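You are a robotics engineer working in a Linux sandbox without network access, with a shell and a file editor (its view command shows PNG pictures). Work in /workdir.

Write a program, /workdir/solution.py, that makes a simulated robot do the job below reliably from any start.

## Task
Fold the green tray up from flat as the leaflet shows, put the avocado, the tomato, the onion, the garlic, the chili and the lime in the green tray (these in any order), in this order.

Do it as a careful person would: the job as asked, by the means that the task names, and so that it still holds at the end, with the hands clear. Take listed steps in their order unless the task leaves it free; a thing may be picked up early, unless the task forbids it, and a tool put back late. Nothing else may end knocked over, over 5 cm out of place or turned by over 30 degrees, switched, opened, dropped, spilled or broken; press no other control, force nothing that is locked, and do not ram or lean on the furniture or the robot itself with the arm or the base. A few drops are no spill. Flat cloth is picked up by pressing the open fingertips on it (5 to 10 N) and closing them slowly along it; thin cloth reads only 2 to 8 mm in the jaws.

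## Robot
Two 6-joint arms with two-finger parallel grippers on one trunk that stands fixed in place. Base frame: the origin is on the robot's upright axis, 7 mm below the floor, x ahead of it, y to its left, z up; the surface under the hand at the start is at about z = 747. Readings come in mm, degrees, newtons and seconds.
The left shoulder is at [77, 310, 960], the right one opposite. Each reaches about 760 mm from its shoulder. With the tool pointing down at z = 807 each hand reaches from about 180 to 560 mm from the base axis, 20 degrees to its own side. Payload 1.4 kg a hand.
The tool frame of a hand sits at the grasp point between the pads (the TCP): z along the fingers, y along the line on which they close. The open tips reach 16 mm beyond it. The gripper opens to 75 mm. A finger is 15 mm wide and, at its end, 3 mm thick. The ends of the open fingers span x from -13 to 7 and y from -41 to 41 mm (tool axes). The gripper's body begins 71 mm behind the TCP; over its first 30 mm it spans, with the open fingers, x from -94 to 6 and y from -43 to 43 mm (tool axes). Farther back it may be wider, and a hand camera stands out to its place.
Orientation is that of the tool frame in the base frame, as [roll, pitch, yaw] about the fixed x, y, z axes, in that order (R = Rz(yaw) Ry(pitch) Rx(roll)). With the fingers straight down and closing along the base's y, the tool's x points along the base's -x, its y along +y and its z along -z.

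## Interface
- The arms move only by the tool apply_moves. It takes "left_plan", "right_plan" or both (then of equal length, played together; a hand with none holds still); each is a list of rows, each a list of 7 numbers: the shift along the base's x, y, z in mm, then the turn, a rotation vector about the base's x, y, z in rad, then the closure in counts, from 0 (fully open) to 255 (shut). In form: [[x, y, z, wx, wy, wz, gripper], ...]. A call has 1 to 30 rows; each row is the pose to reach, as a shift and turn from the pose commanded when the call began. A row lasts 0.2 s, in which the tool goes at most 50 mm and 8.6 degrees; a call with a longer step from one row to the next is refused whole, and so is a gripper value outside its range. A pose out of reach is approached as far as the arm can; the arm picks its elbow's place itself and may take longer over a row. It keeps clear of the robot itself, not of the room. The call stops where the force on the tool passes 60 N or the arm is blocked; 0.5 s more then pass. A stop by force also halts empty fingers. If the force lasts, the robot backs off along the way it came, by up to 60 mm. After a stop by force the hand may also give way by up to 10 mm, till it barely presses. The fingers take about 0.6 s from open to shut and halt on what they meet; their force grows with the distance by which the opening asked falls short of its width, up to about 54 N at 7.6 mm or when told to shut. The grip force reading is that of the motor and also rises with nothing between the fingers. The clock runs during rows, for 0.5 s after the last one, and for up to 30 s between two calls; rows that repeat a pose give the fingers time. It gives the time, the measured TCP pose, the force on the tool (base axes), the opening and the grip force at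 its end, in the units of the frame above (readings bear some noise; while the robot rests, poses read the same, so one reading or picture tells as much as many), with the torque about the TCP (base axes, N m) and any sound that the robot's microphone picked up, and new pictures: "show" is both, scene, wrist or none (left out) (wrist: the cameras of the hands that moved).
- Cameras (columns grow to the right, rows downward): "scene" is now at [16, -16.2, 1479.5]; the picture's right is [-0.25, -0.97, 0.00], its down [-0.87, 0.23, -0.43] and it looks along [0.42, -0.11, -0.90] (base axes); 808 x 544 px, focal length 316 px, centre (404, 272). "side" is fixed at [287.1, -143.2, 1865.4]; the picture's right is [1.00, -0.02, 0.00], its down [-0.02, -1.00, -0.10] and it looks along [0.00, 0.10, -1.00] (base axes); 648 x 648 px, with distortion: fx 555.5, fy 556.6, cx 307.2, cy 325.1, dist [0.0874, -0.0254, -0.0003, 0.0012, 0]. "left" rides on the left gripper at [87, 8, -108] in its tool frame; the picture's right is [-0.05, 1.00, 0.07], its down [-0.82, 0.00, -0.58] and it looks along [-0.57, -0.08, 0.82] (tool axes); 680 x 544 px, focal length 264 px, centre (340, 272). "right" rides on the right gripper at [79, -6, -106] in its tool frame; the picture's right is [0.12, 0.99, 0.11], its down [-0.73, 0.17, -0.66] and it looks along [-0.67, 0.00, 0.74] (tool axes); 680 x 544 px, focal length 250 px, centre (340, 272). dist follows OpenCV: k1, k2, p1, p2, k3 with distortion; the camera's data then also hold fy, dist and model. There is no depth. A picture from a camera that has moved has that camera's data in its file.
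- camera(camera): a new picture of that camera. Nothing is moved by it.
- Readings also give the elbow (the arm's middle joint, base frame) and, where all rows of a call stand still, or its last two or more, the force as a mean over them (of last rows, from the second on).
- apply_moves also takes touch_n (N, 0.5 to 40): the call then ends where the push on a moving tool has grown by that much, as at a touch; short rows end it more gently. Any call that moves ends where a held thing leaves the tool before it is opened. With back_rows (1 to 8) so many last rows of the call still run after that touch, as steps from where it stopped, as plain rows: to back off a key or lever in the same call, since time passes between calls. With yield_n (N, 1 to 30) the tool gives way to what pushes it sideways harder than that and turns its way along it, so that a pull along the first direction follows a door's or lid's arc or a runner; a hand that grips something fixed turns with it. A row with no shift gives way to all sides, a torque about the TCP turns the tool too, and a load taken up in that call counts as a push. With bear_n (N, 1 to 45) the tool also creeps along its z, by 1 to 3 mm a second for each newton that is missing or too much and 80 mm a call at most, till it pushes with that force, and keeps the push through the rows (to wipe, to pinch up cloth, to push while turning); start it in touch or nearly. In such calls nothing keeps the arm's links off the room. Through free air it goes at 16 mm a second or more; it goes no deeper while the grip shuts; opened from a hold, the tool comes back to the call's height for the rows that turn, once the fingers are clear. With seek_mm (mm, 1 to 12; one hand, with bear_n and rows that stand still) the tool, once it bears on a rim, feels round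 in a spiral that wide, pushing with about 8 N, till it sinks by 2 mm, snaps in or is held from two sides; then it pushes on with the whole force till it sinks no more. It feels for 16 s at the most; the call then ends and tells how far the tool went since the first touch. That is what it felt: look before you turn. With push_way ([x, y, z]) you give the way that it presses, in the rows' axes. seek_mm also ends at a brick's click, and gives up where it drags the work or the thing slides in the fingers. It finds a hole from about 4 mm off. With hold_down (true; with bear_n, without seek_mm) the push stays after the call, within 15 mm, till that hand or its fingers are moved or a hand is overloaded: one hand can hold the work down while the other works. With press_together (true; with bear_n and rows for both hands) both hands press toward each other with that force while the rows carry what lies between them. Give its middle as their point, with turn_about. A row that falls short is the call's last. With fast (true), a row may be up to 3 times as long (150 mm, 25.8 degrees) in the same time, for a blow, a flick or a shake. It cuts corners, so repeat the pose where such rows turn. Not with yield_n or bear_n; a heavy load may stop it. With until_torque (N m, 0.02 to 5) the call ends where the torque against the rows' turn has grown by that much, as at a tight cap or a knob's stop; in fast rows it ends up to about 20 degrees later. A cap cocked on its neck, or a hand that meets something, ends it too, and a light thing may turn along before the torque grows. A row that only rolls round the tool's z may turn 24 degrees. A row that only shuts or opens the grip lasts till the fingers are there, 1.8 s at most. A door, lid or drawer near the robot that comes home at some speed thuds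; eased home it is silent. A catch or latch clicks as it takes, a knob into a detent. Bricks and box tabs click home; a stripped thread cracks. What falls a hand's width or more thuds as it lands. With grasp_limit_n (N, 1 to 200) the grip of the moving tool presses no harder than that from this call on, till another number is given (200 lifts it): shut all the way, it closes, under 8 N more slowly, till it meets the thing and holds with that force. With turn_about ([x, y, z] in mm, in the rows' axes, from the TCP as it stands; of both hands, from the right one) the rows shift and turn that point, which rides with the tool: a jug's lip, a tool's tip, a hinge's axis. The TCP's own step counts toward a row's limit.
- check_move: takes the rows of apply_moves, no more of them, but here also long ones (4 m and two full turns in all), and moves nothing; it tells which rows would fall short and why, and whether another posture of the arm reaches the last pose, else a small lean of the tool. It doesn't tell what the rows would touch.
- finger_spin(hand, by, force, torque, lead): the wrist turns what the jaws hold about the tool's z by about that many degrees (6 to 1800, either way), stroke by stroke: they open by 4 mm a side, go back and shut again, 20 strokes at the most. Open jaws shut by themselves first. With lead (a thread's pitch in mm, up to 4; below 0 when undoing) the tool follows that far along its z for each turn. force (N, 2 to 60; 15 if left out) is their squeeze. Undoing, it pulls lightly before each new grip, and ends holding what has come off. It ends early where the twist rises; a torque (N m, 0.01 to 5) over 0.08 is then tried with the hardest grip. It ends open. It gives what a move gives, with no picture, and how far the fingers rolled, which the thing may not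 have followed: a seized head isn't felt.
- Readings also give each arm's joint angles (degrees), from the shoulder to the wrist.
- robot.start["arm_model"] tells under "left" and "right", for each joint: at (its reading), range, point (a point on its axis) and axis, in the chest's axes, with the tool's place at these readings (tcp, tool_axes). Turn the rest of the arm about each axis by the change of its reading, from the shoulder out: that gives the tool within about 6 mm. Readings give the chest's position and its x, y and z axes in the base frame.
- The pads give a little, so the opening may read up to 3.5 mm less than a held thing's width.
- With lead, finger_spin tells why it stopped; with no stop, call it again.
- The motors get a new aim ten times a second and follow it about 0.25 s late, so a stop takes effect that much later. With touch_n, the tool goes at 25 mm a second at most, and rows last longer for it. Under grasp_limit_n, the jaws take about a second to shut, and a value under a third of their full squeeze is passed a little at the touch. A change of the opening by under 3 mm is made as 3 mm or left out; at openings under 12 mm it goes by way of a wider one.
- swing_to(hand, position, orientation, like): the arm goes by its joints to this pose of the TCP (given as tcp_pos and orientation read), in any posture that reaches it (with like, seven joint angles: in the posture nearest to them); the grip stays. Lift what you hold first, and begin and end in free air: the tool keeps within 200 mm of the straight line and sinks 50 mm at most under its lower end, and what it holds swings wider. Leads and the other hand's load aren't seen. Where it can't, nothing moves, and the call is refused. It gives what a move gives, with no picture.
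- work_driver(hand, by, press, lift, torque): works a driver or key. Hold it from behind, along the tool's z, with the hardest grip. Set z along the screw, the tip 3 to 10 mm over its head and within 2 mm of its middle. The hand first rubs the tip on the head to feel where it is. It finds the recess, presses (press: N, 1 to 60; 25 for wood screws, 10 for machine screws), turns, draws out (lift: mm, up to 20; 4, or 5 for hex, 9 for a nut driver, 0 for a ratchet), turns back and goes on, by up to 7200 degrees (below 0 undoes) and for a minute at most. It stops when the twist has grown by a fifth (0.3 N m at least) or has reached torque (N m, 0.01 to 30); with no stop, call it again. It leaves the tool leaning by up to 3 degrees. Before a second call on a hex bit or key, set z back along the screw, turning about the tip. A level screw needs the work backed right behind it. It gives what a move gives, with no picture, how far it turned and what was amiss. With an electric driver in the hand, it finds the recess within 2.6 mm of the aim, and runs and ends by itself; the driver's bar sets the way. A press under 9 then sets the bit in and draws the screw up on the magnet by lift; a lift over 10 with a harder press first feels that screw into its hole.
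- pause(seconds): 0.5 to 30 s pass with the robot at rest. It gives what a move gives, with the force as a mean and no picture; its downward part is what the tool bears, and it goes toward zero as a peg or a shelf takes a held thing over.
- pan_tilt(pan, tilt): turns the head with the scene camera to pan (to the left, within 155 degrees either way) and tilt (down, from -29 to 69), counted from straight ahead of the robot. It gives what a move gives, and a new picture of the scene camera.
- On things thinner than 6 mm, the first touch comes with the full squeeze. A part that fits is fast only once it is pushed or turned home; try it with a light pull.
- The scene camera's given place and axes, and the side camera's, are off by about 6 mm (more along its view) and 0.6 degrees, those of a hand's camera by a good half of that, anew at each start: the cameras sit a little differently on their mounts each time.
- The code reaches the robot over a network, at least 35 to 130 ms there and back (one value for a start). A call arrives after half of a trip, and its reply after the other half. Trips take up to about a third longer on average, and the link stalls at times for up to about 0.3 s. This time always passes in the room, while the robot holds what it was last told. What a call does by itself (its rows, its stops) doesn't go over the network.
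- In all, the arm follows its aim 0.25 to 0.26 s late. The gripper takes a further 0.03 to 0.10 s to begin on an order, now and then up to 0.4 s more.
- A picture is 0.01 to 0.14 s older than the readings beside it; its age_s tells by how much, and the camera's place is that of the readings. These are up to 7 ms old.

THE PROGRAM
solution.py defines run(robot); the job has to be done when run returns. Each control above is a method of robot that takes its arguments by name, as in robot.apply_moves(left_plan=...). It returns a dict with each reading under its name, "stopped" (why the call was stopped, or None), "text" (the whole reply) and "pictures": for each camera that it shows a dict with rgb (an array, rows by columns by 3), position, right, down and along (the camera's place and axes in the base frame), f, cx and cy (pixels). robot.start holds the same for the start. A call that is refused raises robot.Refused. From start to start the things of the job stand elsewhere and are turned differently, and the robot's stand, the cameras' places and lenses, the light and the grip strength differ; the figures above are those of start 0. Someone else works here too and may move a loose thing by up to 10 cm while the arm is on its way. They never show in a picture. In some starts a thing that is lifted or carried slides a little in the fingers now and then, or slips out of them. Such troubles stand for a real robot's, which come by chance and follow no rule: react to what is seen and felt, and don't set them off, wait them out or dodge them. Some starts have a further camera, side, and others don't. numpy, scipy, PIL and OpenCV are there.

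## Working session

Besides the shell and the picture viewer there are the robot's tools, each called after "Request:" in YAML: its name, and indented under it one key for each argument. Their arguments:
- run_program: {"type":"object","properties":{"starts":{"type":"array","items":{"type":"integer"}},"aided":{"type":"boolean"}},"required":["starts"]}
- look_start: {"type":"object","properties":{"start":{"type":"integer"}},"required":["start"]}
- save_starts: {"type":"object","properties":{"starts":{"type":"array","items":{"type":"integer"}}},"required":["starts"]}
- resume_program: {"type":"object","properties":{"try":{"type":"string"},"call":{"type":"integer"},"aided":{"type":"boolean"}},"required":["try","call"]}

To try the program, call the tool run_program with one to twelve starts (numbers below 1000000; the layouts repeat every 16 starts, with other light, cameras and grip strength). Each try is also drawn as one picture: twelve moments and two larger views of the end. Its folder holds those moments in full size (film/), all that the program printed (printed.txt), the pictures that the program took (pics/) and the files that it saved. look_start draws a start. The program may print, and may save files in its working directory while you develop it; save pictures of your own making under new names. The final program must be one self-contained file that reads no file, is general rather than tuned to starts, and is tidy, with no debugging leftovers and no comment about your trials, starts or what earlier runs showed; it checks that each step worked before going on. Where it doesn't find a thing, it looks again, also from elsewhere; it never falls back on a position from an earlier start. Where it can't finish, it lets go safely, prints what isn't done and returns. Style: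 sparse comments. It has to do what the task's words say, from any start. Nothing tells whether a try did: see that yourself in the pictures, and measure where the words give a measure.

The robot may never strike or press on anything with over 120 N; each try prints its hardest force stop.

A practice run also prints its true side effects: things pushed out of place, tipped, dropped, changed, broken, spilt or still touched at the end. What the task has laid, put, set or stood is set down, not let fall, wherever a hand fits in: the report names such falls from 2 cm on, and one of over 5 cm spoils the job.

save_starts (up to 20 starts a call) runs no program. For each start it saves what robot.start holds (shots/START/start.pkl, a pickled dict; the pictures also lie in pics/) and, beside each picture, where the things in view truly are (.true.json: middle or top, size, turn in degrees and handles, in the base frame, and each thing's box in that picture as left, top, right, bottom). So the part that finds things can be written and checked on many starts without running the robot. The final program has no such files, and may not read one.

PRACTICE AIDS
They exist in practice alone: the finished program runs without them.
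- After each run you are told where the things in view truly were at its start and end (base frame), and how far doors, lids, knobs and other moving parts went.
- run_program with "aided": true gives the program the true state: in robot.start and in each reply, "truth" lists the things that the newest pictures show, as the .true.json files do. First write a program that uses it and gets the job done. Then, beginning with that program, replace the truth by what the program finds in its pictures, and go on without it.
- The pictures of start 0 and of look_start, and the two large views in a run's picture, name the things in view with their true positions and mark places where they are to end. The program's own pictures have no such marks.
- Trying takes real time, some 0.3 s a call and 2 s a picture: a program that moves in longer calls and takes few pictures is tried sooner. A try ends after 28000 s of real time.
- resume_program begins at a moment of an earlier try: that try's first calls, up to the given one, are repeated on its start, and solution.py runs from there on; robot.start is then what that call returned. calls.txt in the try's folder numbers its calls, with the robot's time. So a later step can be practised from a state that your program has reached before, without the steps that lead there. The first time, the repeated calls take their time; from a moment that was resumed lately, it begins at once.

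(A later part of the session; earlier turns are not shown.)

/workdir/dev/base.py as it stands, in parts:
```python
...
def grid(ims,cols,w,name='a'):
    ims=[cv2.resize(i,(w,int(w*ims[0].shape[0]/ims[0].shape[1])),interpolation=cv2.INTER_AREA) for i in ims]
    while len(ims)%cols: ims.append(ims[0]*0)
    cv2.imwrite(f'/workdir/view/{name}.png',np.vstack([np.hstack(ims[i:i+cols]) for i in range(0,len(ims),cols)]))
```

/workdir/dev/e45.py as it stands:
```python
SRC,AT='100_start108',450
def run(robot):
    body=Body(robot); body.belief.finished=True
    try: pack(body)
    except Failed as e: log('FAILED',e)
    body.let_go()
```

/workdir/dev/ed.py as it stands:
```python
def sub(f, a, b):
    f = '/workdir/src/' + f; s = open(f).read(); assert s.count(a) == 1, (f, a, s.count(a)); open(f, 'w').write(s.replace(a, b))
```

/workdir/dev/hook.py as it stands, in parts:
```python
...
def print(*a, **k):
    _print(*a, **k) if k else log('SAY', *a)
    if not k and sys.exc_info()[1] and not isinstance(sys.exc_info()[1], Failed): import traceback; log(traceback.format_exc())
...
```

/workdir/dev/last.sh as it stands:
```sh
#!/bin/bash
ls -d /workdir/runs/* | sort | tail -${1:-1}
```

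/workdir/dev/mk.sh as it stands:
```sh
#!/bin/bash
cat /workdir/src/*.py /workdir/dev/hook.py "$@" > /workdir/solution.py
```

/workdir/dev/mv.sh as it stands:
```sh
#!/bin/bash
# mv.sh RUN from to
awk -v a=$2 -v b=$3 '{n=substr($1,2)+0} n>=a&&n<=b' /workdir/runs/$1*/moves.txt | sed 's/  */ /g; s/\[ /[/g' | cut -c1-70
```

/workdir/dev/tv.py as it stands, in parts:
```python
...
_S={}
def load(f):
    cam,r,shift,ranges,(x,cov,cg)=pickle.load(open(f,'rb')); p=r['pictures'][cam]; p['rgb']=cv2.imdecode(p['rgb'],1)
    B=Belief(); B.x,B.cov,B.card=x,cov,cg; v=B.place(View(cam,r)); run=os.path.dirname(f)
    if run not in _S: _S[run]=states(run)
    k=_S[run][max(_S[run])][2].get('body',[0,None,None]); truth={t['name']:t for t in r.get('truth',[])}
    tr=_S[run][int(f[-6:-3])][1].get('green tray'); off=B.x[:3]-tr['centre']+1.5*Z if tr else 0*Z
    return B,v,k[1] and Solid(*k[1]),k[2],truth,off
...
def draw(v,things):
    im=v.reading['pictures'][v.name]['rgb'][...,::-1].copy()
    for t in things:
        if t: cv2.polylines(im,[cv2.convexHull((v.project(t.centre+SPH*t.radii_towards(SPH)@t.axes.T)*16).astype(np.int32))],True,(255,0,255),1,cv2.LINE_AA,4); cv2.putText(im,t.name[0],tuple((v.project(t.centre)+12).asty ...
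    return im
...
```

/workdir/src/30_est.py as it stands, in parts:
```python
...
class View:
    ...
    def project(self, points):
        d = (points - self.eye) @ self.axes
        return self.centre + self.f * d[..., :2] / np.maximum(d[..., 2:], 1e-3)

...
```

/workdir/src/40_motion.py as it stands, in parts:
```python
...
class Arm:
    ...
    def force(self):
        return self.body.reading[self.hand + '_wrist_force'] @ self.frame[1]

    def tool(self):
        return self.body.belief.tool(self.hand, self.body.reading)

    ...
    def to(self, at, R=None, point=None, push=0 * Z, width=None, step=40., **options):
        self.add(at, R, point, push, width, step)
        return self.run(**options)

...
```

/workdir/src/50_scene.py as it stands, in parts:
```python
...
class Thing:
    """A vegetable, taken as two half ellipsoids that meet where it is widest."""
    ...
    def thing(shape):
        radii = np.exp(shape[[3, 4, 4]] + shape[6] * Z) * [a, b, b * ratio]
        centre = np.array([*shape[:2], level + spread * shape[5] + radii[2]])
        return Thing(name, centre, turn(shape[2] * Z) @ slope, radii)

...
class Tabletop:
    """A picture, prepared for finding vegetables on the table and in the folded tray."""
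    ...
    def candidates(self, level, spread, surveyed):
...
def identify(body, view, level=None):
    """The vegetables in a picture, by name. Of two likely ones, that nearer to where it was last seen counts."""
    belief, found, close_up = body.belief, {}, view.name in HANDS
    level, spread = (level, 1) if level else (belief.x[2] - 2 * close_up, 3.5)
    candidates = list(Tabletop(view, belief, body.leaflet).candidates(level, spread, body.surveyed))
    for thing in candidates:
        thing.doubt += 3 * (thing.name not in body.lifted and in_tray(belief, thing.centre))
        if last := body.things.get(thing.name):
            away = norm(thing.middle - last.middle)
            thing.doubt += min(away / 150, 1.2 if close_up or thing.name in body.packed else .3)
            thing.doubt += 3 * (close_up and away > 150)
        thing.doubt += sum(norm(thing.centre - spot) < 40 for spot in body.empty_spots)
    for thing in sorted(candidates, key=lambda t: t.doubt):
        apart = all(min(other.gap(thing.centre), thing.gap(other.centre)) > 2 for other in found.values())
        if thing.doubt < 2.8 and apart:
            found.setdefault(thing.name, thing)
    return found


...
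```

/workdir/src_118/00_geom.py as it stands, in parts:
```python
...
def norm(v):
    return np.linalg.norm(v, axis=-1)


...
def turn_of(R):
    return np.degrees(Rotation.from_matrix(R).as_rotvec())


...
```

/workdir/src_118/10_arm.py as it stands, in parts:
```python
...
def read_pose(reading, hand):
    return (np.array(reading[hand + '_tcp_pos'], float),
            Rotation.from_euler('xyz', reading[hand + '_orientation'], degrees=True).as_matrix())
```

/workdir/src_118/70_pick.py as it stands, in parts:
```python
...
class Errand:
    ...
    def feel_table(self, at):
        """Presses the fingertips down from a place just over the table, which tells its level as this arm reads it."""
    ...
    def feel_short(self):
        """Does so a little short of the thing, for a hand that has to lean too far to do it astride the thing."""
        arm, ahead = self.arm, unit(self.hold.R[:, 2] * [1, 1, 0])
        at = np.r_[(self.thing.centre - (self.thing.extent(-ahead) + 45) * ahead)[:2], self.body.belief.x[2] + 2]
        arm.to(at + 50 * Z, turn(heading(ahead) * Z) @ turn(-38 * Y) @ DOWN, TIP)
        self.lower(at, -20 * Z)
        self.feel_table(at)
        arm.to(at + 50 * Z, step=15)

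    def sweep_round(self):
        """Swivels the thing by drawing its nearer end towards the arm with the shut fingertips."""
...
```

Request:
resume_program:
  try: "119_start154"
  call: 512
  aided: true

```text
start 154: the program ran to its end; ended at 931 s after 17 calls; force stops 0; side effects: none; picture: runs/122_start154/film.png
truly, at the start (base frame, mm): green tray middle [402.0, 30.0, 750.0], turned 86.0 degrees; avocado middle [606.0, 376.0, 776.0], turned -167.0 degrees; green tray inside top [398.0, 30.0, 751.0], turned 86.0 degrees; tomato middle [584.0, -265.0, 771.0], turned -143.0 degrees; onion middle [479.0, -236.0, 776.0], turned -64.0 degrees; garlic middle [785.0, -288.0, 770.0], turned -114.0 degrees; chili middle [340.0, 423.0, 759.0], turned 67.0 degrees; lime middle [604.0, 471.0, 769.0], turned 18.0 degrees; green tray left inner wall middle [387.0, -189.0, 750.0], turned to 0.0 degrees (shut 90.0, open 0.0); green tray left wall top middle [389.0, -160.0, 750.0], turned to 0.0 degrees (shut 90.0, open 0.0); green tray left back ear middle [279.0, -132.0, 750.0], turned to 0.0 degrees (shut 90.0, open 0.0); green tray right back ear middle [302.0, 206.0, 750.0], turned to 0.0 degrees (shut 90.0, open 0.0); green tray right inner wall middle [417.0, 248.0, 750.0], turned to 0.0 degrees (shut 90.0, open 0.0); green tray left outer wall middle [391.0, -130.0, 750.0], turned to 0.0 degrees (shut 90.0, open 0.0); green tray right wall top middle [415.0, 219.0, 750.0], turned to 0.0 degrees (shut 90.0, open 0.0); green tray right outer wall middle [413.0, 189.0, 750.0], turned to 0.0 degrees (shut 90.0, open 0.0)
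truly, at the end (base frame, mm): green tray middle [381.0, 70.0, 750.0], turned 89.0 degrees; avocado middle [328.0, 140.0, 779.0], turned 122.0 degrees; green tray inside top [377.0, 70.0, 751.0], turned 89.0 degrees; tomato middle [353.0, -11.0, 774.0], turned -48.0 degrees; onion middle [425.0, 5.0, 779.0], turned -84.0 degrees; garlic middle [785.0, -288.0, 770.0], turned -114.0 degrees; chili middle [418.0, 155.0, 762.0], turned 3.0 degrees; lime middle [410.0, 107.0, 772.0], turned 1.0 degrees; leaflet middle [767.0, 26.0, 881.0], turned -103.0 degrees; green tray right wall top middle [383.0, 201.0, 803.0], turned to 89.8 degrees (shut 90.0, open 0.0); green tray right outer wall middle [384.0, 204.0, 777.0], turned to 89.5 degrees (shut 90.0, open 0.0); green tray left outer wall middle [379.0, -63.0, 777.0], turned to 89.5 degrees (shut 90.0, open 0.0); green tray left wall top middle [379.0, -60.0, 803.0], turned to 90.0 degrees (shut 90.0, open 0.0); green tray right inner wall middle [383.0, 197.0, 777.0], turned to 89.4 degrees (shut 90.0, open 0.0); green tray left inner wall middle [379.0, -56.0, 777.0], turned to 89.3 degrees (shut 90.0, open 0.0); green tray front wall middle [468.0, 69.0, 777.0], turned to 89.3 degrees (shut 90.0, open 0.0)
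truly, parts that move: green tray left inner wall turns from 90 (shut) to 0 (open) degrees: 0 at the start, 0 to 89.3 on the way, 89.3 at the end; green tray left wall top turns from 90 (shut) to 0 (open) degrees: 0 at the start, 0 to 90 on the way, 90 at the end; green tray left back ear turns from 90 (shut) to 0 (open) degrees: 0 at the start, 0 to 0 on the way, 0 at the end; green tray right back ear turns from 90 (shut) to 0 (open) degrees: 0 at the start, 0 to 0 on the way, 0 at the end; green tray right inner wall turns from 90 (shut) to 0 (open) degrees: 0 at the start, 0 to 89.4 on the way, 89.4 at the end; green tray left outer wall turns from 90 (shut) to 0 (open) degrees: 0 at the start, 0 to 89.5 on the way, 89.5 at the end; green tray right wall top turns from 90 (shut) to 0 (open) degrees: 0 at the start, 0 to 89.8 on the way, 89.8 at the end; green tray right outer wall turns from 90 (shut) to 0 (open) degrees: 0 at the start, 0 to 89.5 on the way, 89.5 at the end
```

```bash
cd /workdir && head -3 runs/122_start154/log.txt; cat runs/122_start154/moves.txt; cat > dev/t9.py <<'E'
__name__='x'; exec(open('/workdir/dev/tv.py').read())
ims=[]
for f in sorted(glob.glob('/workdir/runs/122_start154/view*.pk')):
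    B,v,leaf,edge,truth,off=load(f); c=np.array([785,-288,770.])
    im=draw(v,[Thing('garlic',c+off,np.eye(3),np.array([24,24,21.]))])
    p,R=B.tool(v.name,v.reading); p0,R0=read_pose(v.reading,'right')
    for s in (1,-1): cv2.circle(im,tuple(v.project(p+R@[6,s*37.5,16]).astype(int).tolist()),3,(0,0,255),1)
    eye,axes=v.told; l=(c-eye)@axes; u=(l[:2]/l[2]*v.f+[340,272]); cv2.circle(im,tuple(u.astype(int).tolist()),4,(0,255,0),2)
    print(f[-6:-3],(p-p0).round(1),turn_of(R@R0.T).round(1),turn_of(v.axes@axes.T).round(1))
    ims.append(im[:360,140:560])
grid(ims,3,420)
E
python3 dev/t9.py
```

```text
[[-2.62, 0.34, 0.16, 2.22, -0.39, 0.35], [0.08, 0.08, 0.08, 0.53, 0.46, 0.51], [2.55, -2.09, -1.05, -0.13, -0.01, 0.08]] [ 3.5 -1.3  0.8  0.1 -1.2  1.8] [-5.  13.9 -4.7  0.5  0.3  0.4] [  81.6  -12.1 -105. ]
#514 run r [ 738 -289  778] w74.9 g0 [7 0 0]
#516 run r [ 735 -288  798] w74.9 g0 [-5  0 -1]
#518 run r [ 738 -289  800] w74.9 g0 [ 5  0 -2]
#520 run r [ 737 -290  799] w74.9 g0 [ 3  1 -1]
#522 run r [ 736 -288  848] w74.9 g0 [-2  0 -2]
#524 run r [ 735 -290  849] w74.9 g0 [-6  0  0]
#526 run r [ 699 -289  850] w74.9 g0 [-6  1  0]
#528 run r [ 657 -290  799] w74.9 g0 [ 4 -1  0]
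513 [ 3.4 -6.9 -2.9] [ 0.6  2.6 -0.8] [ 0.8  2.6 -0.8]
515 [ 2.9 -7.5 -8.3] [ 0.6  2.8 -0.8] [ 0.7  2.8 -0.8]
517 [ -0.4  -7.4 -12.2] [ 0.6  3.8 -0.8] [ 0.7  3.8 -0.8]
519 [  1.7  -7.5 -11.9] [ 0.6  3.4 -0.7] [ 0.7  3.4 -0.7]
521 [  2.6  -7.2 -13.1] [ 0.5  3.5 -0.6] [ 0.7  3.5 -0.5]
523 [  2.9  -7.4 -13.3] [ 0.5  3.5 -0.6] [ 0.7  3.5 -0.5]
525 [  0.4  -7.5 -13.4] [ 0.6  3.8 -0.7] [ 0.7  3.8 -0.7]
527 [ -0.8  -6.6 -10.5] [ 0.6  3.8 -0.8] [ 0.8  3.8 -0.8]
529 [ 0.3 -6.5 -6.4] [ 0.6  3.1 -0.9] [ 0.7  3.1 -0.9]
```

View /workdir/view/a.png

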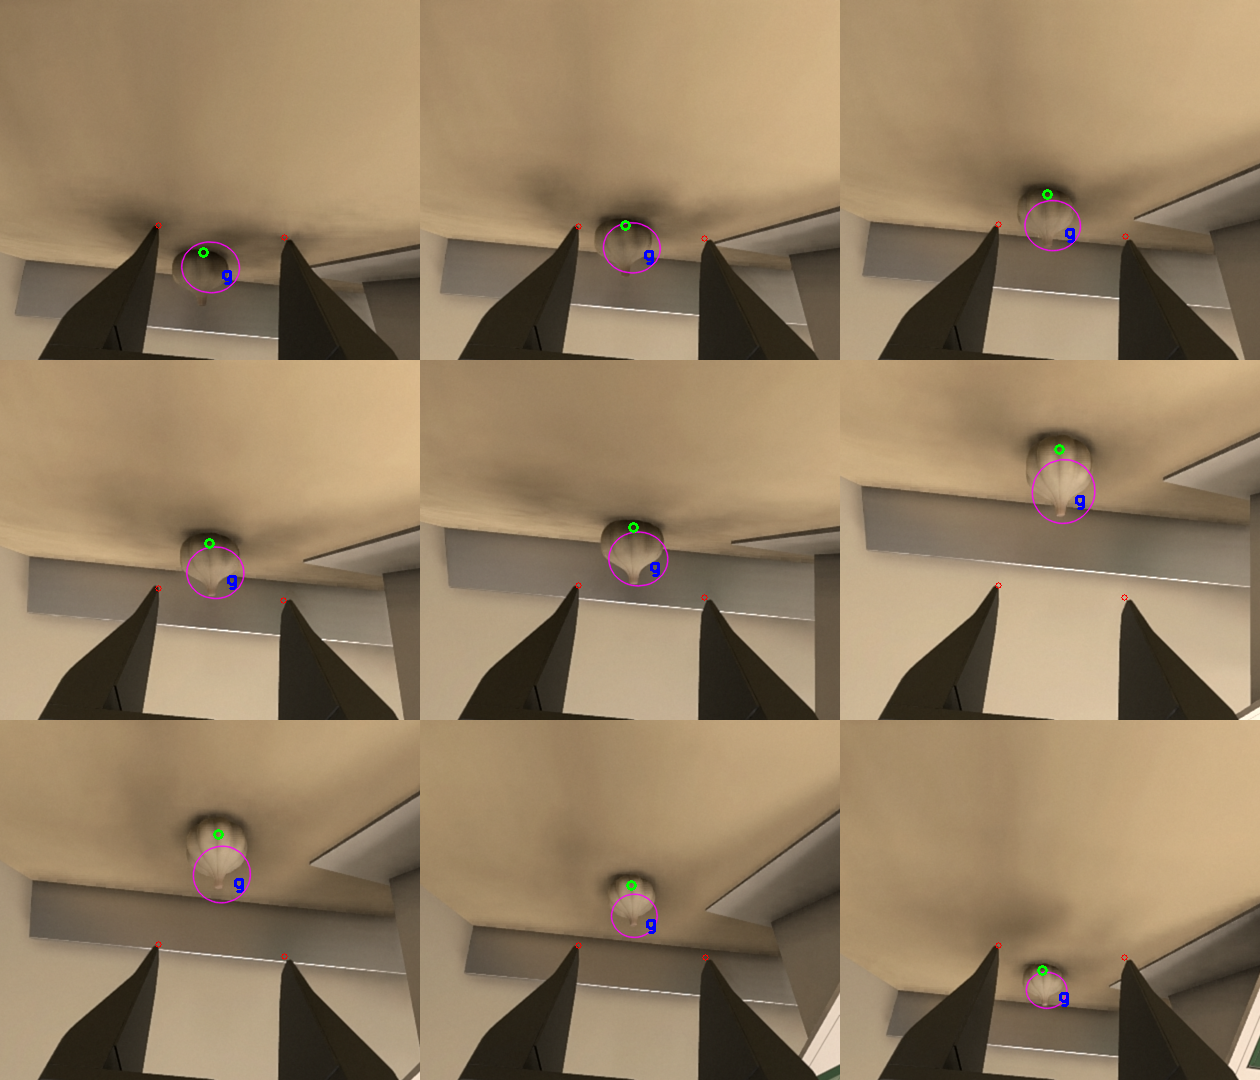

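```bash
cd /workdir && for f in runs/1[01]*/log.txt runs/09*/log.txt; do grep -A7 "~lower.*lean38 .* w7[45] " $f | grep -B1 -A6 "~felt" | grep -v "survey\|sight_tray\|^--" | sed "s/^#[0-9]* //; s/SAY Looking again://" | cut -c1-62 | head -6 | tr '\n' ';' | sed "s|^|$(basename $(dirname $f)) |" | grep . ; done | grep -v 119_start154 | cut -c1-330 | head -30
```

```text
100_start101 ~lower [705,-302,743] lean38 yaw-0 w75 [-1,0,2] F[-3,-1,1] ;~felt 1 F[-8,0,8];~sees [-2,7] [52,52] z-6 in[48,23,101] 0.8;~sees [-2,7] [52,52] z-6 in[6,5,56] 0.8;~lower [775,-299,769] lean60 yaw10 w75 [0,-1,2] F[-2,0,1] ;pick onion w53.5 55.0 [0,0,-1];
100_start108 ~lower [648,433,744] lean38 yaw-3 w75 [1,0,10] F[-5,-2,10] ;~felt 3 F[-10,-1,18];~sees [-4,3] [92,24] z-6 in[-38,46,118] 0.9;~sees [-8,1] [93,24] z-1 in[-17,21,64] 1.0;~sees [-1,-2] [90,23] z-5 in[1,-49,121] 0.9;~sees [-7,0] [93,23] z-1 in[4,-20,65] 0.9;
110_start108 ~lower [679,356,744] lean38 yaw6 w75 [0,2,15] F[-2,1,1] ;~felt 4 F[-7,-2,23];~sees [6,0] [99,25] z-3 in[40,9,114] 0.8;~lower [737,395,757] lean54 yaw36 w51 [0,2,0] F[-4,0,0] ;pick chili w16.0 25.0 [4,0,6];~lower [48,36,20] lean0 yaw-120 w16 [1,1,-3] F[-3,2,0] ;
111_start108 ~lower [703,382,744] lean38 yaw35 w75 [3,0,3] F[-2,0,2] ;~felt 4 F[3,-2,8];~sees [7,1] [101,25] z-5 in[61,21,109] 1.0;~lower [764,428,756] lean60 yaw48 w40 [0,0,2] F[-3,-1,1] ; the jaws missed the chili.;FAILED the rest was not found or could not be taken;
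114_start113 ~lower [706,-357,749] lean38 yaw-5 w75 [0,0,9] F[3,1,2] ;~felt 7 F[-11,1,15];~sees [7,2] [45,46] z2 in[34,-10,113] 1.0;~lower [775,-367,771] lean58 yaw-11 w72 [0,-1,7] F[0,0,1] ;pick garlic w46.6 48.0 [4,0,11];~lower [36,-36,24] lean0 yaw90 w47 [-1,-1,0] F[2,1,0] ;
114_start117 ~lower [702,-308,745] lean38 yaw-1 w75 [0,0,1] F[0,0,2] ;~felt -0 F[-10,-1,10];~sees [-4,3] [52,53] z-6 in[47,13,103] 1.0;~lower [774,-306,770] lean60 yaw5 w75 [1,1,1] F[1,-1,0] ;pick onion w53.3 55.0 [-1,0,-2];  #514 stopped in row 7 (right hand): touch;
114_start122 ~lower [721,-293,751] lean38 yaw1 w75 [-2,0,3] F[-6,0,4] ;~felt 6 F[-3,-1,11];~sees [-3,0] [47,47] z-8 in[46,10,115] 1.3;~lower [790,-289,775] lean58 yaw6 w75 [0,-1,1] F[-4,1,2] ;pick garlic w46.1 48.0 [2,0,9];~lower [-36,-4,25] lean0 yaw90 w46 [-1,-11,2] F[0,-1,5] ;
090_start5 ~lower [685,-311,745] lean38 yaw-0 w75 [0,0,3] F[-4,0,1] ;~felt 5 F[-3,-1,10];~sees [-22,3] [51,50] z2 in[35,6,99] 1.1;~sees [-22,3] [51,50] z2 in[0,-1,55] 1.1;~lower [753,-309,773] lean54 yaw5 w75 [1,-1,1] F[-3,0,1] ; the jaws missed the onion.;
091_start5 ~lower [698,-307,745] lean38 yaw-0 w75 [-1,0,3] F[-1,-1,2] ;~felt 5 F[0,-1,9];~sees [-9,4] [52,52] z-2 in[44,7,108] 1.2;~sees [-9,4] [52,52] z-2 in[4,2,64] 1.1;~lower [766,-308,775] lean58 yaw5 w75 [0,1,1] F[-2,0,1] ;pick onion w50.4 55.0 [2,0,4];
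092_start42 ~lower [722,-297,752] lean38 yaw0 w75 [1,0,2] F[-4,0,2] ;~felt 5 F[0,0,9];~sees [-8,-4] [46,45] z-5 in[46,8,110] 1.0;~sees [-8,-4] [46,45] z-5 in[11,2,64] 1.0;~lower [787,-297,773] lean58 yaw6 w71 [1,0,1] F[-2,0,1] ;pick garlic w46.6 48.0 [2,0,4];
097_start33 ~lower [703,-358,748] lean38 yaw-1 w75 [3,2,11] F[-3,0,9] ;~felt 5 F[-12,0,15];~sees [5,2] [44,45] z4 in[32,-12,111] 0.9;~sees [5,2] [44,45] z4 in[6,-4,62] 0.8;~lower [771,-367,767] lean58 yaw-16 w70 [1,0,4] F[-4,0,2] ;pick garlic w45.5 48.0 [8,0,7];
097_start37 ~lower [700,-305,744] lean38 yaw-0 w75 [0,-1,2] F[3,0,1] ;~felt 4 F[-1,-1,9];~sees [-4,7] [53,52] z-3 in[43,14,105] 1.0;~sees [-4,7] [53,52] z-3 in[4,2,60] 1.0;~lower [769,-303,773] lean58 yaw5 w75 [0,0,2] F[-2,0,1] ;pick onion w53.3 55.0 [-2,0,2];
```

```bash
cd /workdir && python3 - <<'E'
exec(open('dev/ed.py').read())
sub('70_pick.py','''        self.feel_table(at)
        arm.to(at + 50 * Z, step=15)
''','''        self.feel_table(at)
        self.felt_level -= .4 * arm.force()[2]  # a stretched arm reads too high while it bears on something
        arm.to(at + 50 * Z, step=15)
''')
sub('50_scene.py','''        thing.doubt += sum(norm(thing.centre - spot) < 40 for spot in body.empty_spots)
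''','''        if not close_up:
            thing.doubt += max(thing.doubt - .6, .2) * sum(norm(thing.centre - spot) < 40 for spot in body.empty_spots)
''')
E
sed -i "1s/.*/SRC,AT='119_start154',503/" dev/e45.py; dev/mk.sh dev/e45.py; dev/mv.sh 119_start154 498 507
```

```text
#498 lower l [31 38 33] w40.2 g8 [0 0 0]
#499 release l [31 37 33] w40.2 g8 [4 -1 3]
#500 release l [30 37 31] w51.5 g0 [2 0 0]
#501 release l [37 35 70] w51.5 g0 [-1 0 0]
#502 rise l [424 103 881] w51.5 g0 [0 0 -2]
#503 park l [302 468 963] w51.5 g0 [-3 -2 -2]
#506 close_in r [388 -302 886] w74.9 g0 [-3 0 0]
#507 close_in r [735 -301 859] w74.9 g0 [-2 1 1]
```

Request:
resume_program:
  try: "119_start154"
  call: 503
  aided: true

```text
start 154: the simulator could not run this start; take another
```

```bash
cd /workdir && dev/last.sh 2; df -h /workdir | tail -1; for r in 114_start122 114_start113 114_start117; do echo $r; grep -B3 "~lower.*lean38 .* w7[45] " runs/$r/log.txt | cut -c1-140; done
```

```text
/workdir/runs/122_start154
/workdir/runs/123_start154
/dev/vda        252G   14G   68G  17% /
114_start122
#493 ~lower [36,36,26] lean0 yaw-120 w41 [3,5,0] F[-1,1,8] 
#500 survey T [383,50,749,3]  A[-3,3]1.1 C[-8,-8]2.2 g[2,-7]0.5 L[0,1]1.0 O[-4,0]1.1 T[0,0]1.6
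#503 ~sees [-3,-3] [47,46] z-8 in[52,20,107] 1.4
#506 ~lower [721,-293,751] lean38 yaw1 w75 [-2,0,3] F[-6,0,4] 
114_start113
#469 survey T [383,-14,747,2]  A[2,3]0.8 C[3,-2]1.6 g[5,-2]0.5 L[-1,0]1.0 O[-2,0]1.1 T[0,-1]1.5
#472 ~sees [5,6] [45,46] z-3 in[43,8,114] 1.1
  #475 stopped in row 5 (right hand): touch
#475 ~lower [706,-357,749] lean38 yaw-5 w75 [0,0,9] F[3,1,2] 
114_start117
#484 ~lower [30,-68,28] lean0 yaw-0 w54 [-2,1,-1] F[-1,1,4] 
#491 survey T [383,36,743,0]  A[-3,0]0.7 C[3,-1]1.2 G[-1,2]1.1 L[-1,0]0.6 o[2,0]0.7 T[-2,0]1.8
#494 ~sees [-5,0] [52,53] z-8 in[53,20,102] 1.0
#497 ~lower [702,-308,745] lean38 yaw-1 w75 [0,0,1] F[0,0,2] 
```

```bash
cd /workdir && ls runs/123_start154; cat runs/123_start154/log.txt 2>/dev/null | cut -c1-150 | head; sed -i "1s/.*/SRC,AT='114_start122',498/" dev/e45.py; dev/mk.sh dev/e45.py
```

```text
printed.txt
solution.py
```

Request:
resume_program:
  try: "114_start122"
  call: 498
  aided: true

```text
start 122: the program ran to its end; ended at 980 s after 34 calls; force stops 0; side effects: none; picture: runs/124_start122/film.png
truly, at the start (base frame, mm): green tray middle [402.0, 30.0, 750.0], turned 86.0 degrees; avocado middle [606.0, 376.0, 776.0], turned -167.0 degrees; green tray inside top [398.0, 30.0, 751.0], turned 86.0 degrees; tomato middle [584.0, -265.0, 771.0], turned -143.0 degrees; onion middle [479.0, -236.0, 776.0], turned -64.0 degrees; garlic middle [785.0, -288.0, 770.0], turned -114.0 degrees; chili middle [340.0, 423.0, 759.0], turned 67.0 degrees; lime middle [604.0, 471.0, 769.0], turned 18.0 degrees; green tray left inner wall middle [387.0, -189.0, 750.0], turned to 0.0 degrees (shut 90.0, open 0.0); green tray left wall top middle [389.0, -160.0, 750.0], turned to 0.0 degrees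 (shut 90.0, open 0.0); green tray left back ear middle [279.0, -132.0, 750.0], turned to 0.0 degrees (shut 90.0, open 0.0); green tray right back ear middle [302.0, 206.0, 750.0], turned to 0.0 degrees (shut 90.0, open 0.0); green tray right inner wall middle [417.0, 248.0, 750.0], turned to 0.0 degrees (shut 90.0, open 0.0); green tray left outer wall middle [391.0, -130.0, 750.0], turned to 0.0 degrees (shut 90.0, open 0.0); green tray right wall top middle [415.0, 219.0, 750.0], turned to 0.0 degrees (shut 90.0, open 0.0); green tray right outer wall middle [413.0, 189.0, 750.0], turned to 0.0 degrees (shut 90.0, open 0.0)
truly, at the end (base frame, mm): green tray middle [376.0, 51.0, 750.0], turned 93.0 degrees; avocado middle [323.0, 113.0, 779.0], turned 126.0 degrees; green tray inside top [373.0, 50.0, 751.0], turned 93.0 degrees; tomato middle [417.0, -12.0, 774.0], turned -144.0 degrees; onion middle [345.0, -20.0, 779.0], turned -70.0 degrees; garlic middle [347.0, 32.0, 777.0], turned -25.0 degrees; chili middle [406.0, 137.0, 762.0], turned 8.0 degrees; lime middle [411.0, 95.0, 772.0], turned -118.0 degrees; green tray right wall top middle [369.0, 181.0, 803.0], turned to 90.9 degrees (shut 90.0, open 0.0); green tray right back ear middle [321.0, 178.0, 776.0], turned to 89.7 degrees (shut 90.0, open 0.0); green tray right outer wall middle [369.0, 184.0, 777.0], turned to 89.5 degrees (shut 90.0, open 0.0); green tray right inner wall middle [369.0, 177.0, 777.0], turned to 88.4 degrees (shut 90.0, open 0.0); green tray right front ear middle [416.0, 183.0, 776.0], turned to 89.7 degrees (shut 90.0, open 0.0); green tray left wall top middle [384.0, -79.0, 803.0], turned to 89.9 degrees (shut 90.0, open 0.0); green tray left back ear middle [337.0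, -82.0, 776.0], turned to 89.7 degrees (shut 90.0, open 0.0); green tray left outer wall middle [384.0, -83.0, 777.0], turned to 89.5 degrees (shut 90.0, open 0.0)
truly, parts that move: green tray left inner wall turns from 90 (shut) to 0 (open) degrees: 0 at the start, 0 to 109.8 on the way, 89.4 at the end; green tray left wall top turns from 90 (shut) to 0 (open) degrees: 0 at the start, 0 to 98.4 on the way, 89.9 at the end; green tray left back ear turns from 90 (shut) to 0 (open) degrees: 0 at the start, -14.5 to 152.5 on the way, 89.7 at the end; green tray right back ear turns from 90 (shut) to 0 (open) degrees: 0 at the start, -14.5 to 154.2 on the way, 89.7 at the end; green tray right inner wall turns from 90 (shut) to 0 (open) degrees: 0 at the start, 0 to 109.5 on the way, 88.4 at the end; green tray left outer wall turns from 90 (shut) to 0 (open) degrees: 0 at the start, 0 to 90.5 on the way, 89.5 at the end; green tray right wall top turns from 90 (shut) to 0 (open) degrees: 0 at the start, 0 to 98.2 on the way, 90.9 at the end; green tray right outer wall turns from 90 (shut) to 0 (open) degrees: 0 at the start, 0 to 94.5 on the way, 89.5 at the end
```

```bash
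cd /workdir && cat runs/123_start154/printed.txt | head -5; cat runs/124_start122/log.txt | cut -c1-150; dev/mv.sh 124_start122 505 530; sed -i "1s/.*/SRC,AT='119_start154',503/" dev/e45.py; dev/mk.sh dev/e45.py
```

```text
#500 survey T [384,50,749,3]  A[-4,2]1.1 C[-10,-8]2.3 g[2,-7]0.5 L[-1,1]1.0 O[-5,0]1.2 T[0,0]1.6
#503 ~sees [1,-2] [45,43] z-6 in[49,22,114] 1.4
#506 ~lower [728,-292,751] lean38 yaw1 w75 [1,0,7] F[-1,0,7] 
#507 ~felt 10 F[-3,-1,14]
#510 ~sees [-4,-1] [46,47] z-8 in[50,16,107] 1.3
#513 ~lower [789,-290,774] lean58 yaw6 w75 [0,-1,-1] F[3,0,0] 
#518 pick garlic w46.3 48.0 [-1,0,8]
#520 ~sight_tray r ok T[384  54 749   3] tip[ 29 -13 102] w46 F[-2 -2 -1]
#523 ~lower [-36,-4,25] lean0 yaw90 w46 [-1,-10,1] F[-1,-3,4] 
#530 survey T [383,53,749,3]  A[0,2]1.1 C[-7,-8]2.2 G[2,-2]1.2 L[1,1]0.9 O[-2,1]1.2 T[2,0]1.6
#505 lower r [726 -291 769] w75.0 g0 [4 1 -1]
#506 lower r [729 -291 759] w74.9 g0 [-1 0 7]
#507 feel_table r [733 -292 764] w74.9 g0 [-3 -1 14]
#508 feel_short r [727 -290 801] w75.0 g0 [-5 0 0]
#509 close_in r [727 -291 852] w75.0 g0 [0 0 0]
#511 close_in r [743 -290 801] w75.0 g0 [-6 -1 2]
#512 lower r [748 -290 800] w75.0 g0 [-1 0 1]
#513 lower r [790 -291 772] w75.0 g0 [3 0 0]
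#514 grasp r [788 -290 772] w75.0 g0 [-5 1 2]
#515 grasp r [788 -290 773] w46.3 g7 [1 0 0]
#517 grasp r [726 -290 856] w46.3 g7 [4 0 0]
#518 grasp r [389 -290 853] w46.3 g7 [-1 0 0]
#519 sight_tray r [30 -9 104] w46.3 g7 [-2 -2 -1]
#521 deliver r [-35 -3 103] w46.3 g7 [3 4 -1]
#522 lower r [-35 -3 94] w46.3 g7 [0 -1 0]
#523 lower r [-37 -14 26] w46.3 g7 [-1 -3 4]
#524 release r [-35 -16 27] w46.3 g7 [1 2 3]
#525 release r [-37 -15 26] w57.4 g0 [1 1 0]
#526 release r [-35 -6 67] w57.4 g0 [0 -1 0]
#527 rise r [349 47 878] w57.4 g0 [1 1 -1]
#528 park r [299 -468 959] w57.4 g0 [-1 1 0]
```

View /workdir/runs/124_start122/film.png

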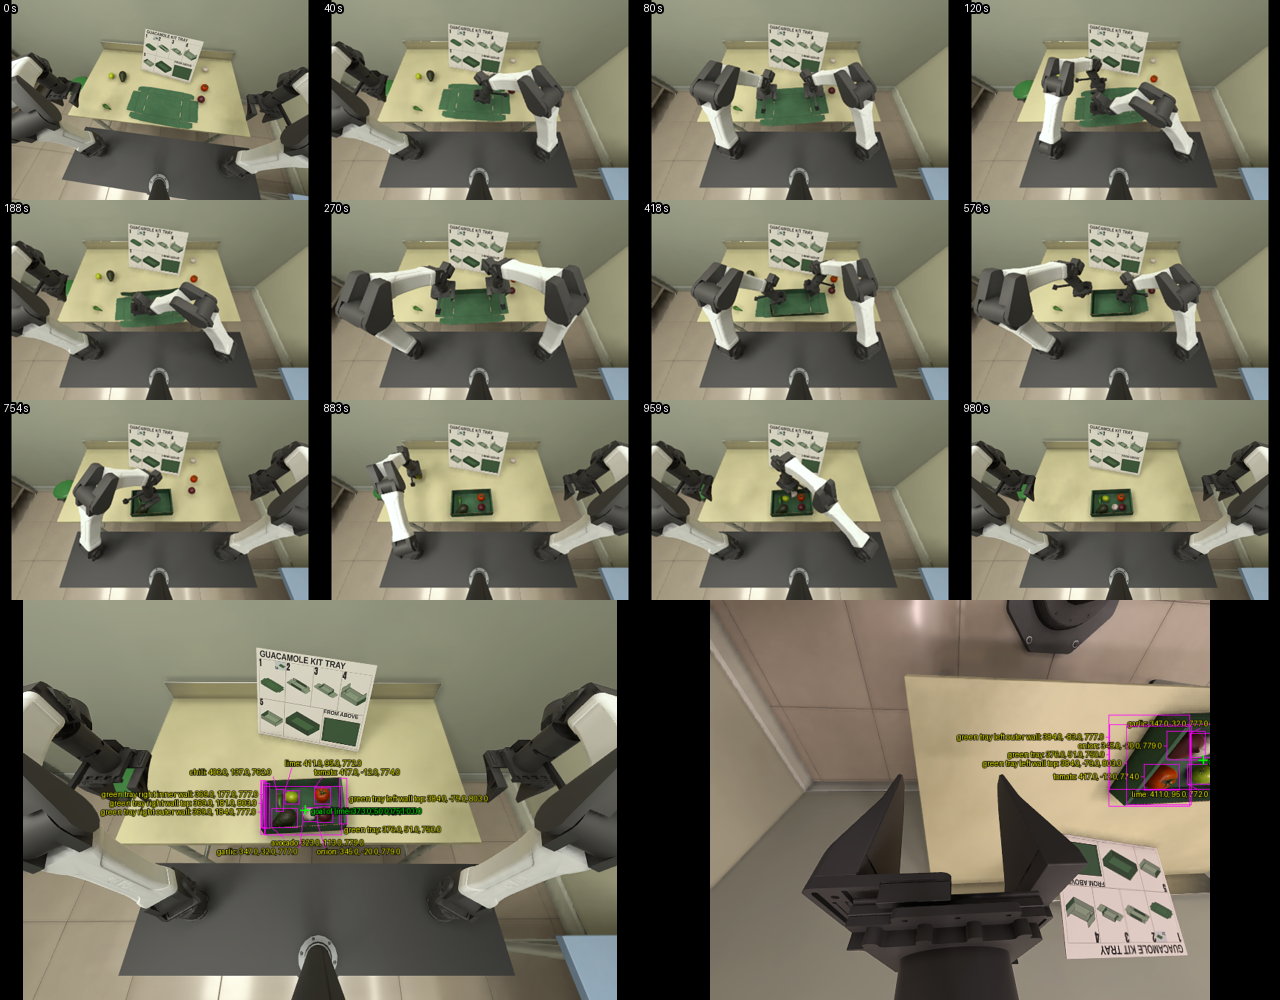

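Request:
resume_program:
  try: "119_start154"
  call: 503
  aided: true

```text
start 154: the program ran to its end; ended at 1141 s after 101 calls; force stops 0; side effects: none; picture: runs/125_start154/film.png
truly, at the start (base frame, mm): green tray middle [402.0, 30.0, 750.0], turned 86.0 degrees; avocado middle [606.0, 376.0, 776.0], turned -167.0 degrees; green tray inside top [398.0, 30.0, 751.0], turned 86.0 degrees; tomato middle [584.0, -265.0, 771.0], turned -143.0 degrees; onion middle [479.0, -236.0, 776.0], turned -64.0 degrees; garlic middle [785.0, -288.0, 770.0], turned -114.0 degrees; chili middle [340.0, 423.0, 759.0], turned 67.0 degrees; lime middle [604.0, 471.0, 769.0], turned 18.0 degrees; green tray left inner wall middle [387.0, -189.0, 750.0], turned to 0.0 degrees (shut 90.0, open 0.0); green tray left wall top middle [389.0, -160.0, 750.0], turned to 0.0 degrees (shut 90.0, open 0.0); green tray left back ear middle [279.0, -132.0, 750.0], turned to 0.0 degrees (shut 90.0, open 0.0); green tray right back ear middle [302.0, 206.0, 750.0], turned to 0.0 degrees (shut 90.0, open 0.0); green tray right inner wall middle [417.0, 248.0, 750.0], turned to 0.0 degrees (shut 90.0, open 0.0); green tray left outer wall middle [391.0, -130.0, 750.0], turned to 0.0 degrees (shut 90.0, open 0.0); green tray right wall top middle [415.0, 219.0, 750.0], turned to 0.0 degrees (shut 90.0, open 0.0); green tray right outer wall middle [413.0, 189.0, 750.0], turned to 0.0 degrees (shut 90.0, open 0.0)
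truly, at the end (base frame, mm): green tray middle [381.0, 70.0, 750.0], turned 89.0 degrees; avocado middle [328.0, 140.0, 779.0], turned 122.0 degrees; green tray inside top [377.0, 70.0, 751.0], turned 89.0 degrees; tomato middle [353.0, -11.0, 774.0], turned -48.0 degrees; onion middle [425.0, 5.0, 779.0], turned -84.0 degrees; garlic middle [785.0, -288.0, 770.0], turned -114.0 degrees; chili middle [418.0, 155.0, 762.0], turned 3.0 degrees; lime middle [410.0, 107.0, 772.0], turned 1.0 degrees; green tray right wall top middle [383.0, 201.0, 803.0], turned to 89.8 degrees (shut 90.0, open 0.0); green tray right back ear middle [336.0, 201.0, 776.0], turned to 89.7 degrees (shut 90.0, open 0.0); green tray right outer wall middle [384.0, 204.0, 777.0], turned to 89.5 degrees (shut 90.0, open 0.0); green tray right inner wall middle [383.0, 197.0, 777.0], turned to 89.4 degrees (shut 90.0, open 0.0); green tray right front ear middle [431.0, 200.0, 776.0], turned to 89.7 degrees (shut 90.0, open 0.0); green tray back wall middle [294.0, 72.0, 777.0], turned to 89.3 degrees (shut 90.0, open 0.0); green tray left wall top middle [379.0, -60.0, 803.0], turned to 90.0 degrees (shut 90.0, open 0.0)
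truly, parts that move: green tray left inner wall turns from 90 (shut) to 0 (open) degrees: 0 at the start, 0 to 108.5 on the way, 89.3 at the end; green tray left wall top turns from 90 (shut) to 0 (open) degrees: 0 at the start, 0 to 98.4 on the way, 90 at the end; green tray left back ear turns from 90 (shut) to 0 (open) degrees: 0 at the start, -16.6 to 153.8 on the way, 89.7 at the end; green tray right back ear turns from 90 (shut) to 0 (open) degrees: 0 at the start, -16.6 to 154.1 on the way, 89.7 at the end; green tray right inner wall turns from 90 (shut) to 0 (open) degrees: 0 at the start, 0 to 109.9 on the way, 89.4 at the end; green tray left outer wall turns from 90 (shut) to 0 (open) degrees: 0 at the start, 0 to 90.5 on the way, 89.5 at the end; green tray right wall top turns from 90 (shut) to 0 (open) degrees: 0 at the start, 0 to 98.5 on the way, 89.8 at the end; green tray right outer wall turns from 90 (shut) to 0 (open) degrees: 0 at the start, 0 to 92.5 on the way, 89.5 at the end
```

```bash
cd /workdir && cat runs/125_start154/log.txt | sed 's/A\[.* g\[/g[/; s/ L\[.*//' | cut -c1-110; cat > dev/t9.py <<'E'
import sys; ARGS=sys.argv[1:]; sys.argv=sys.argv[:1]
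__name__='x'; exec(open('/workdir/dev/tv.py').read())
ims=[]
for a in ARGS:
    if '_' in a: run='/workdir/runs/'+a; continue
    B,v,leaf,edge,truth,off=load(f'{run}/view{a}.pk'); B.finished=True; T=Tabletop(v,B,leaf); c=np.array(_S[run][int(a)][1]['garlic']['centre'])+off
    cs=[t for t in T.candidates(B.x[2]-2,3.5,{}) if t.name=='garlic']
    print(a,*['%s%s%.1f'%((t.centre-c).round().astype(int).tolist(),(2*t.radii[:2]).round().astype(int).tolist(),t.doubt) for t in cs])
    u=np.clip(v.project(c).astype(int)-[0,30],100,[580,444]); crop=lambda im: im[u[1]-100:u[1]+100,u[0]-100:u[0]+100]
    ims.append(crop(draw(v,cs)))
    for m in T.faint+[T.bold,T.bare,T.hidden]: ims.append(crop(np.dstack([m.astype(np.uint8)*255]*3)))
grid(ims,8,170)
E
python3 dev/t9.py 125_start154 $(grep "sees" runs/125_start154/log.txt | sed 's/#\([0-9]*\).*/\1/' | head -7)
```

```text
#505 survey T [393,68,751,-1]  g[6,-10]0.6
#508 ~sees [6,1] [42,40] z-11 in[58,31,121] 1.8
#511 ~lower [737,-290,753] lean38 yaw1 w75 [3,2,7] F[0,2,6] 
#512 ~felt 10 F[-3,-1,13]
#515 ~sees [9,5] [40,39] z-8 in[58,22,118] 2.0
#517 ~sees [-20,-10] [51,50] z-12 in[71,40,83] 1.3
#519 ~sees NOT []
SAY Looking again: the garlic is no longer in sight.
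#523 survey T [395,67,751,-1]  g[7,-11]1.0
#526 ~sees [5,2] [43,40] z-11 in[61,32,121] 1.8
#529 ~lower [737,-290,753] lean38 yaw1 w75 [0,0,5] F[-3,0,4] 
#530 ~felt 10 F[-4,0,14]
#533 ~sees NOT []
SAY Looking again: the garlic is no longer in sight.
#537 survey T [396,67,751,-1]  g[8,-11]1.2
#540 ~sees [4,4] [42,39] z-12 in[58,44,111] 1.7
#542 ~sees [-22,-8] [51,51] z-13 in[68,40,88] 1.3
#544 ~sees NOT []
SAY Looking again: the garlic is no longer in sight.
#548 survey T [397,67,751,-1]  g[8,-11]1.4
#551 ~sees [3,4] [41,42] z-11 in[58,45,110] 1.7
#553 ~sees [-23,-7] [50,52] z-13 in[69,40,88] 1.3
#555 ~sees [0,10] [43,40] z-7 in[39,16,136] 2.0
#557 ~sees [11,6] [39,37] z-14 in[56,13,130] 2.2
#559 ~sees [-22,-8] [50,50] z-12 in[77,44,79] 1.4
#561 ~sees [-26,-14] [44,45] z-4 in[52,9,105] 2.7
#564 ~lower [713,-333,753] lean38 yaw25 w75 [-3,0,5] F[-5,-1,4] 
#565 ~felt 7 F[-8,0,12]
SAY Looking again: the garlic does not lie still.
#570 survey T [397,66,751,-1]  g[9,-12]1.9
#573 ~sees [4,4] [42,43] z-11 in[56,45,110] 1.7
#575 ~sees [-22,-7] [51,51] z-13 in[68,41,87] 1.3
#577 ~sees [9,-2] [45,42] z-11 in[29,-4,140] 1.6
#579 ~sees [-22,-10] [51,51] z-14 in[69,47,84] 1.4
#581 ~sees [9,-2] [45,43] z-11 in[30,-3,139] 1.5
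#583 ~sees [-22,-10] [50,52] z-14 in[68,46,84] 1.3
SAY Looking again: the garlic does not lie still.
#587 survey T [397,66,751,-1]  g[10,-12]1.5
#590 ~sees [3,3] [42,43] z-12 in[55,47,114] 1.7
#592 ~sees [-22,-7] [50,52] z-13 in[67,42,89] 1.3
#594 ~sees [9,3] [44,41] z-11 in[39,10,139] 1.8
#596 ~sees [-22,-8] [51,51] z-13 in[69,43,82] 1.3
#598 ~sees NOT []
SAY Looking again: the garlic is no longer in sight.
#602 survey T [397,66,751,-1]  g[9,-12]1.6
FAILED the rest was not found or could not be taken
508 [9, 2, -19][43, 41]1.7 [11, 3, -21][42, 40]1.7 [-207, -56, 60][50, 53]2.5
515 [-204, -41, 59][49, 52]2.5
517 [3, 17, -20][43, 39]1.7 [5, 19, -22][43, 39]1.7 [-160, 42, 55][47, 47]1.9 [-31, -20, -3][47, 46]0.7 [-152, -129, 69][49, 51]2.3 [-126, -133, 76][48, 49]3.2 [-24, -16, -6][45, 46]2.6 [-126, -133, 76][48, 49]3.2 [-24, -16, -6][45, 46]2.6
519 [-228, -25, 61][49, 51]2.4
526 [6, 3, -18][43, 41]1.7 [9, 4, -21][42, 40]1.6 [-209, -48, 62][50, 53]2.5
533 [-207, -47, 57][49, 52]2.5
540 [3, 3, -17][43, 40]1.6 [5, 5, -20][42, 40]1.6 [-112, -63, 38][54, 52]3.2
```

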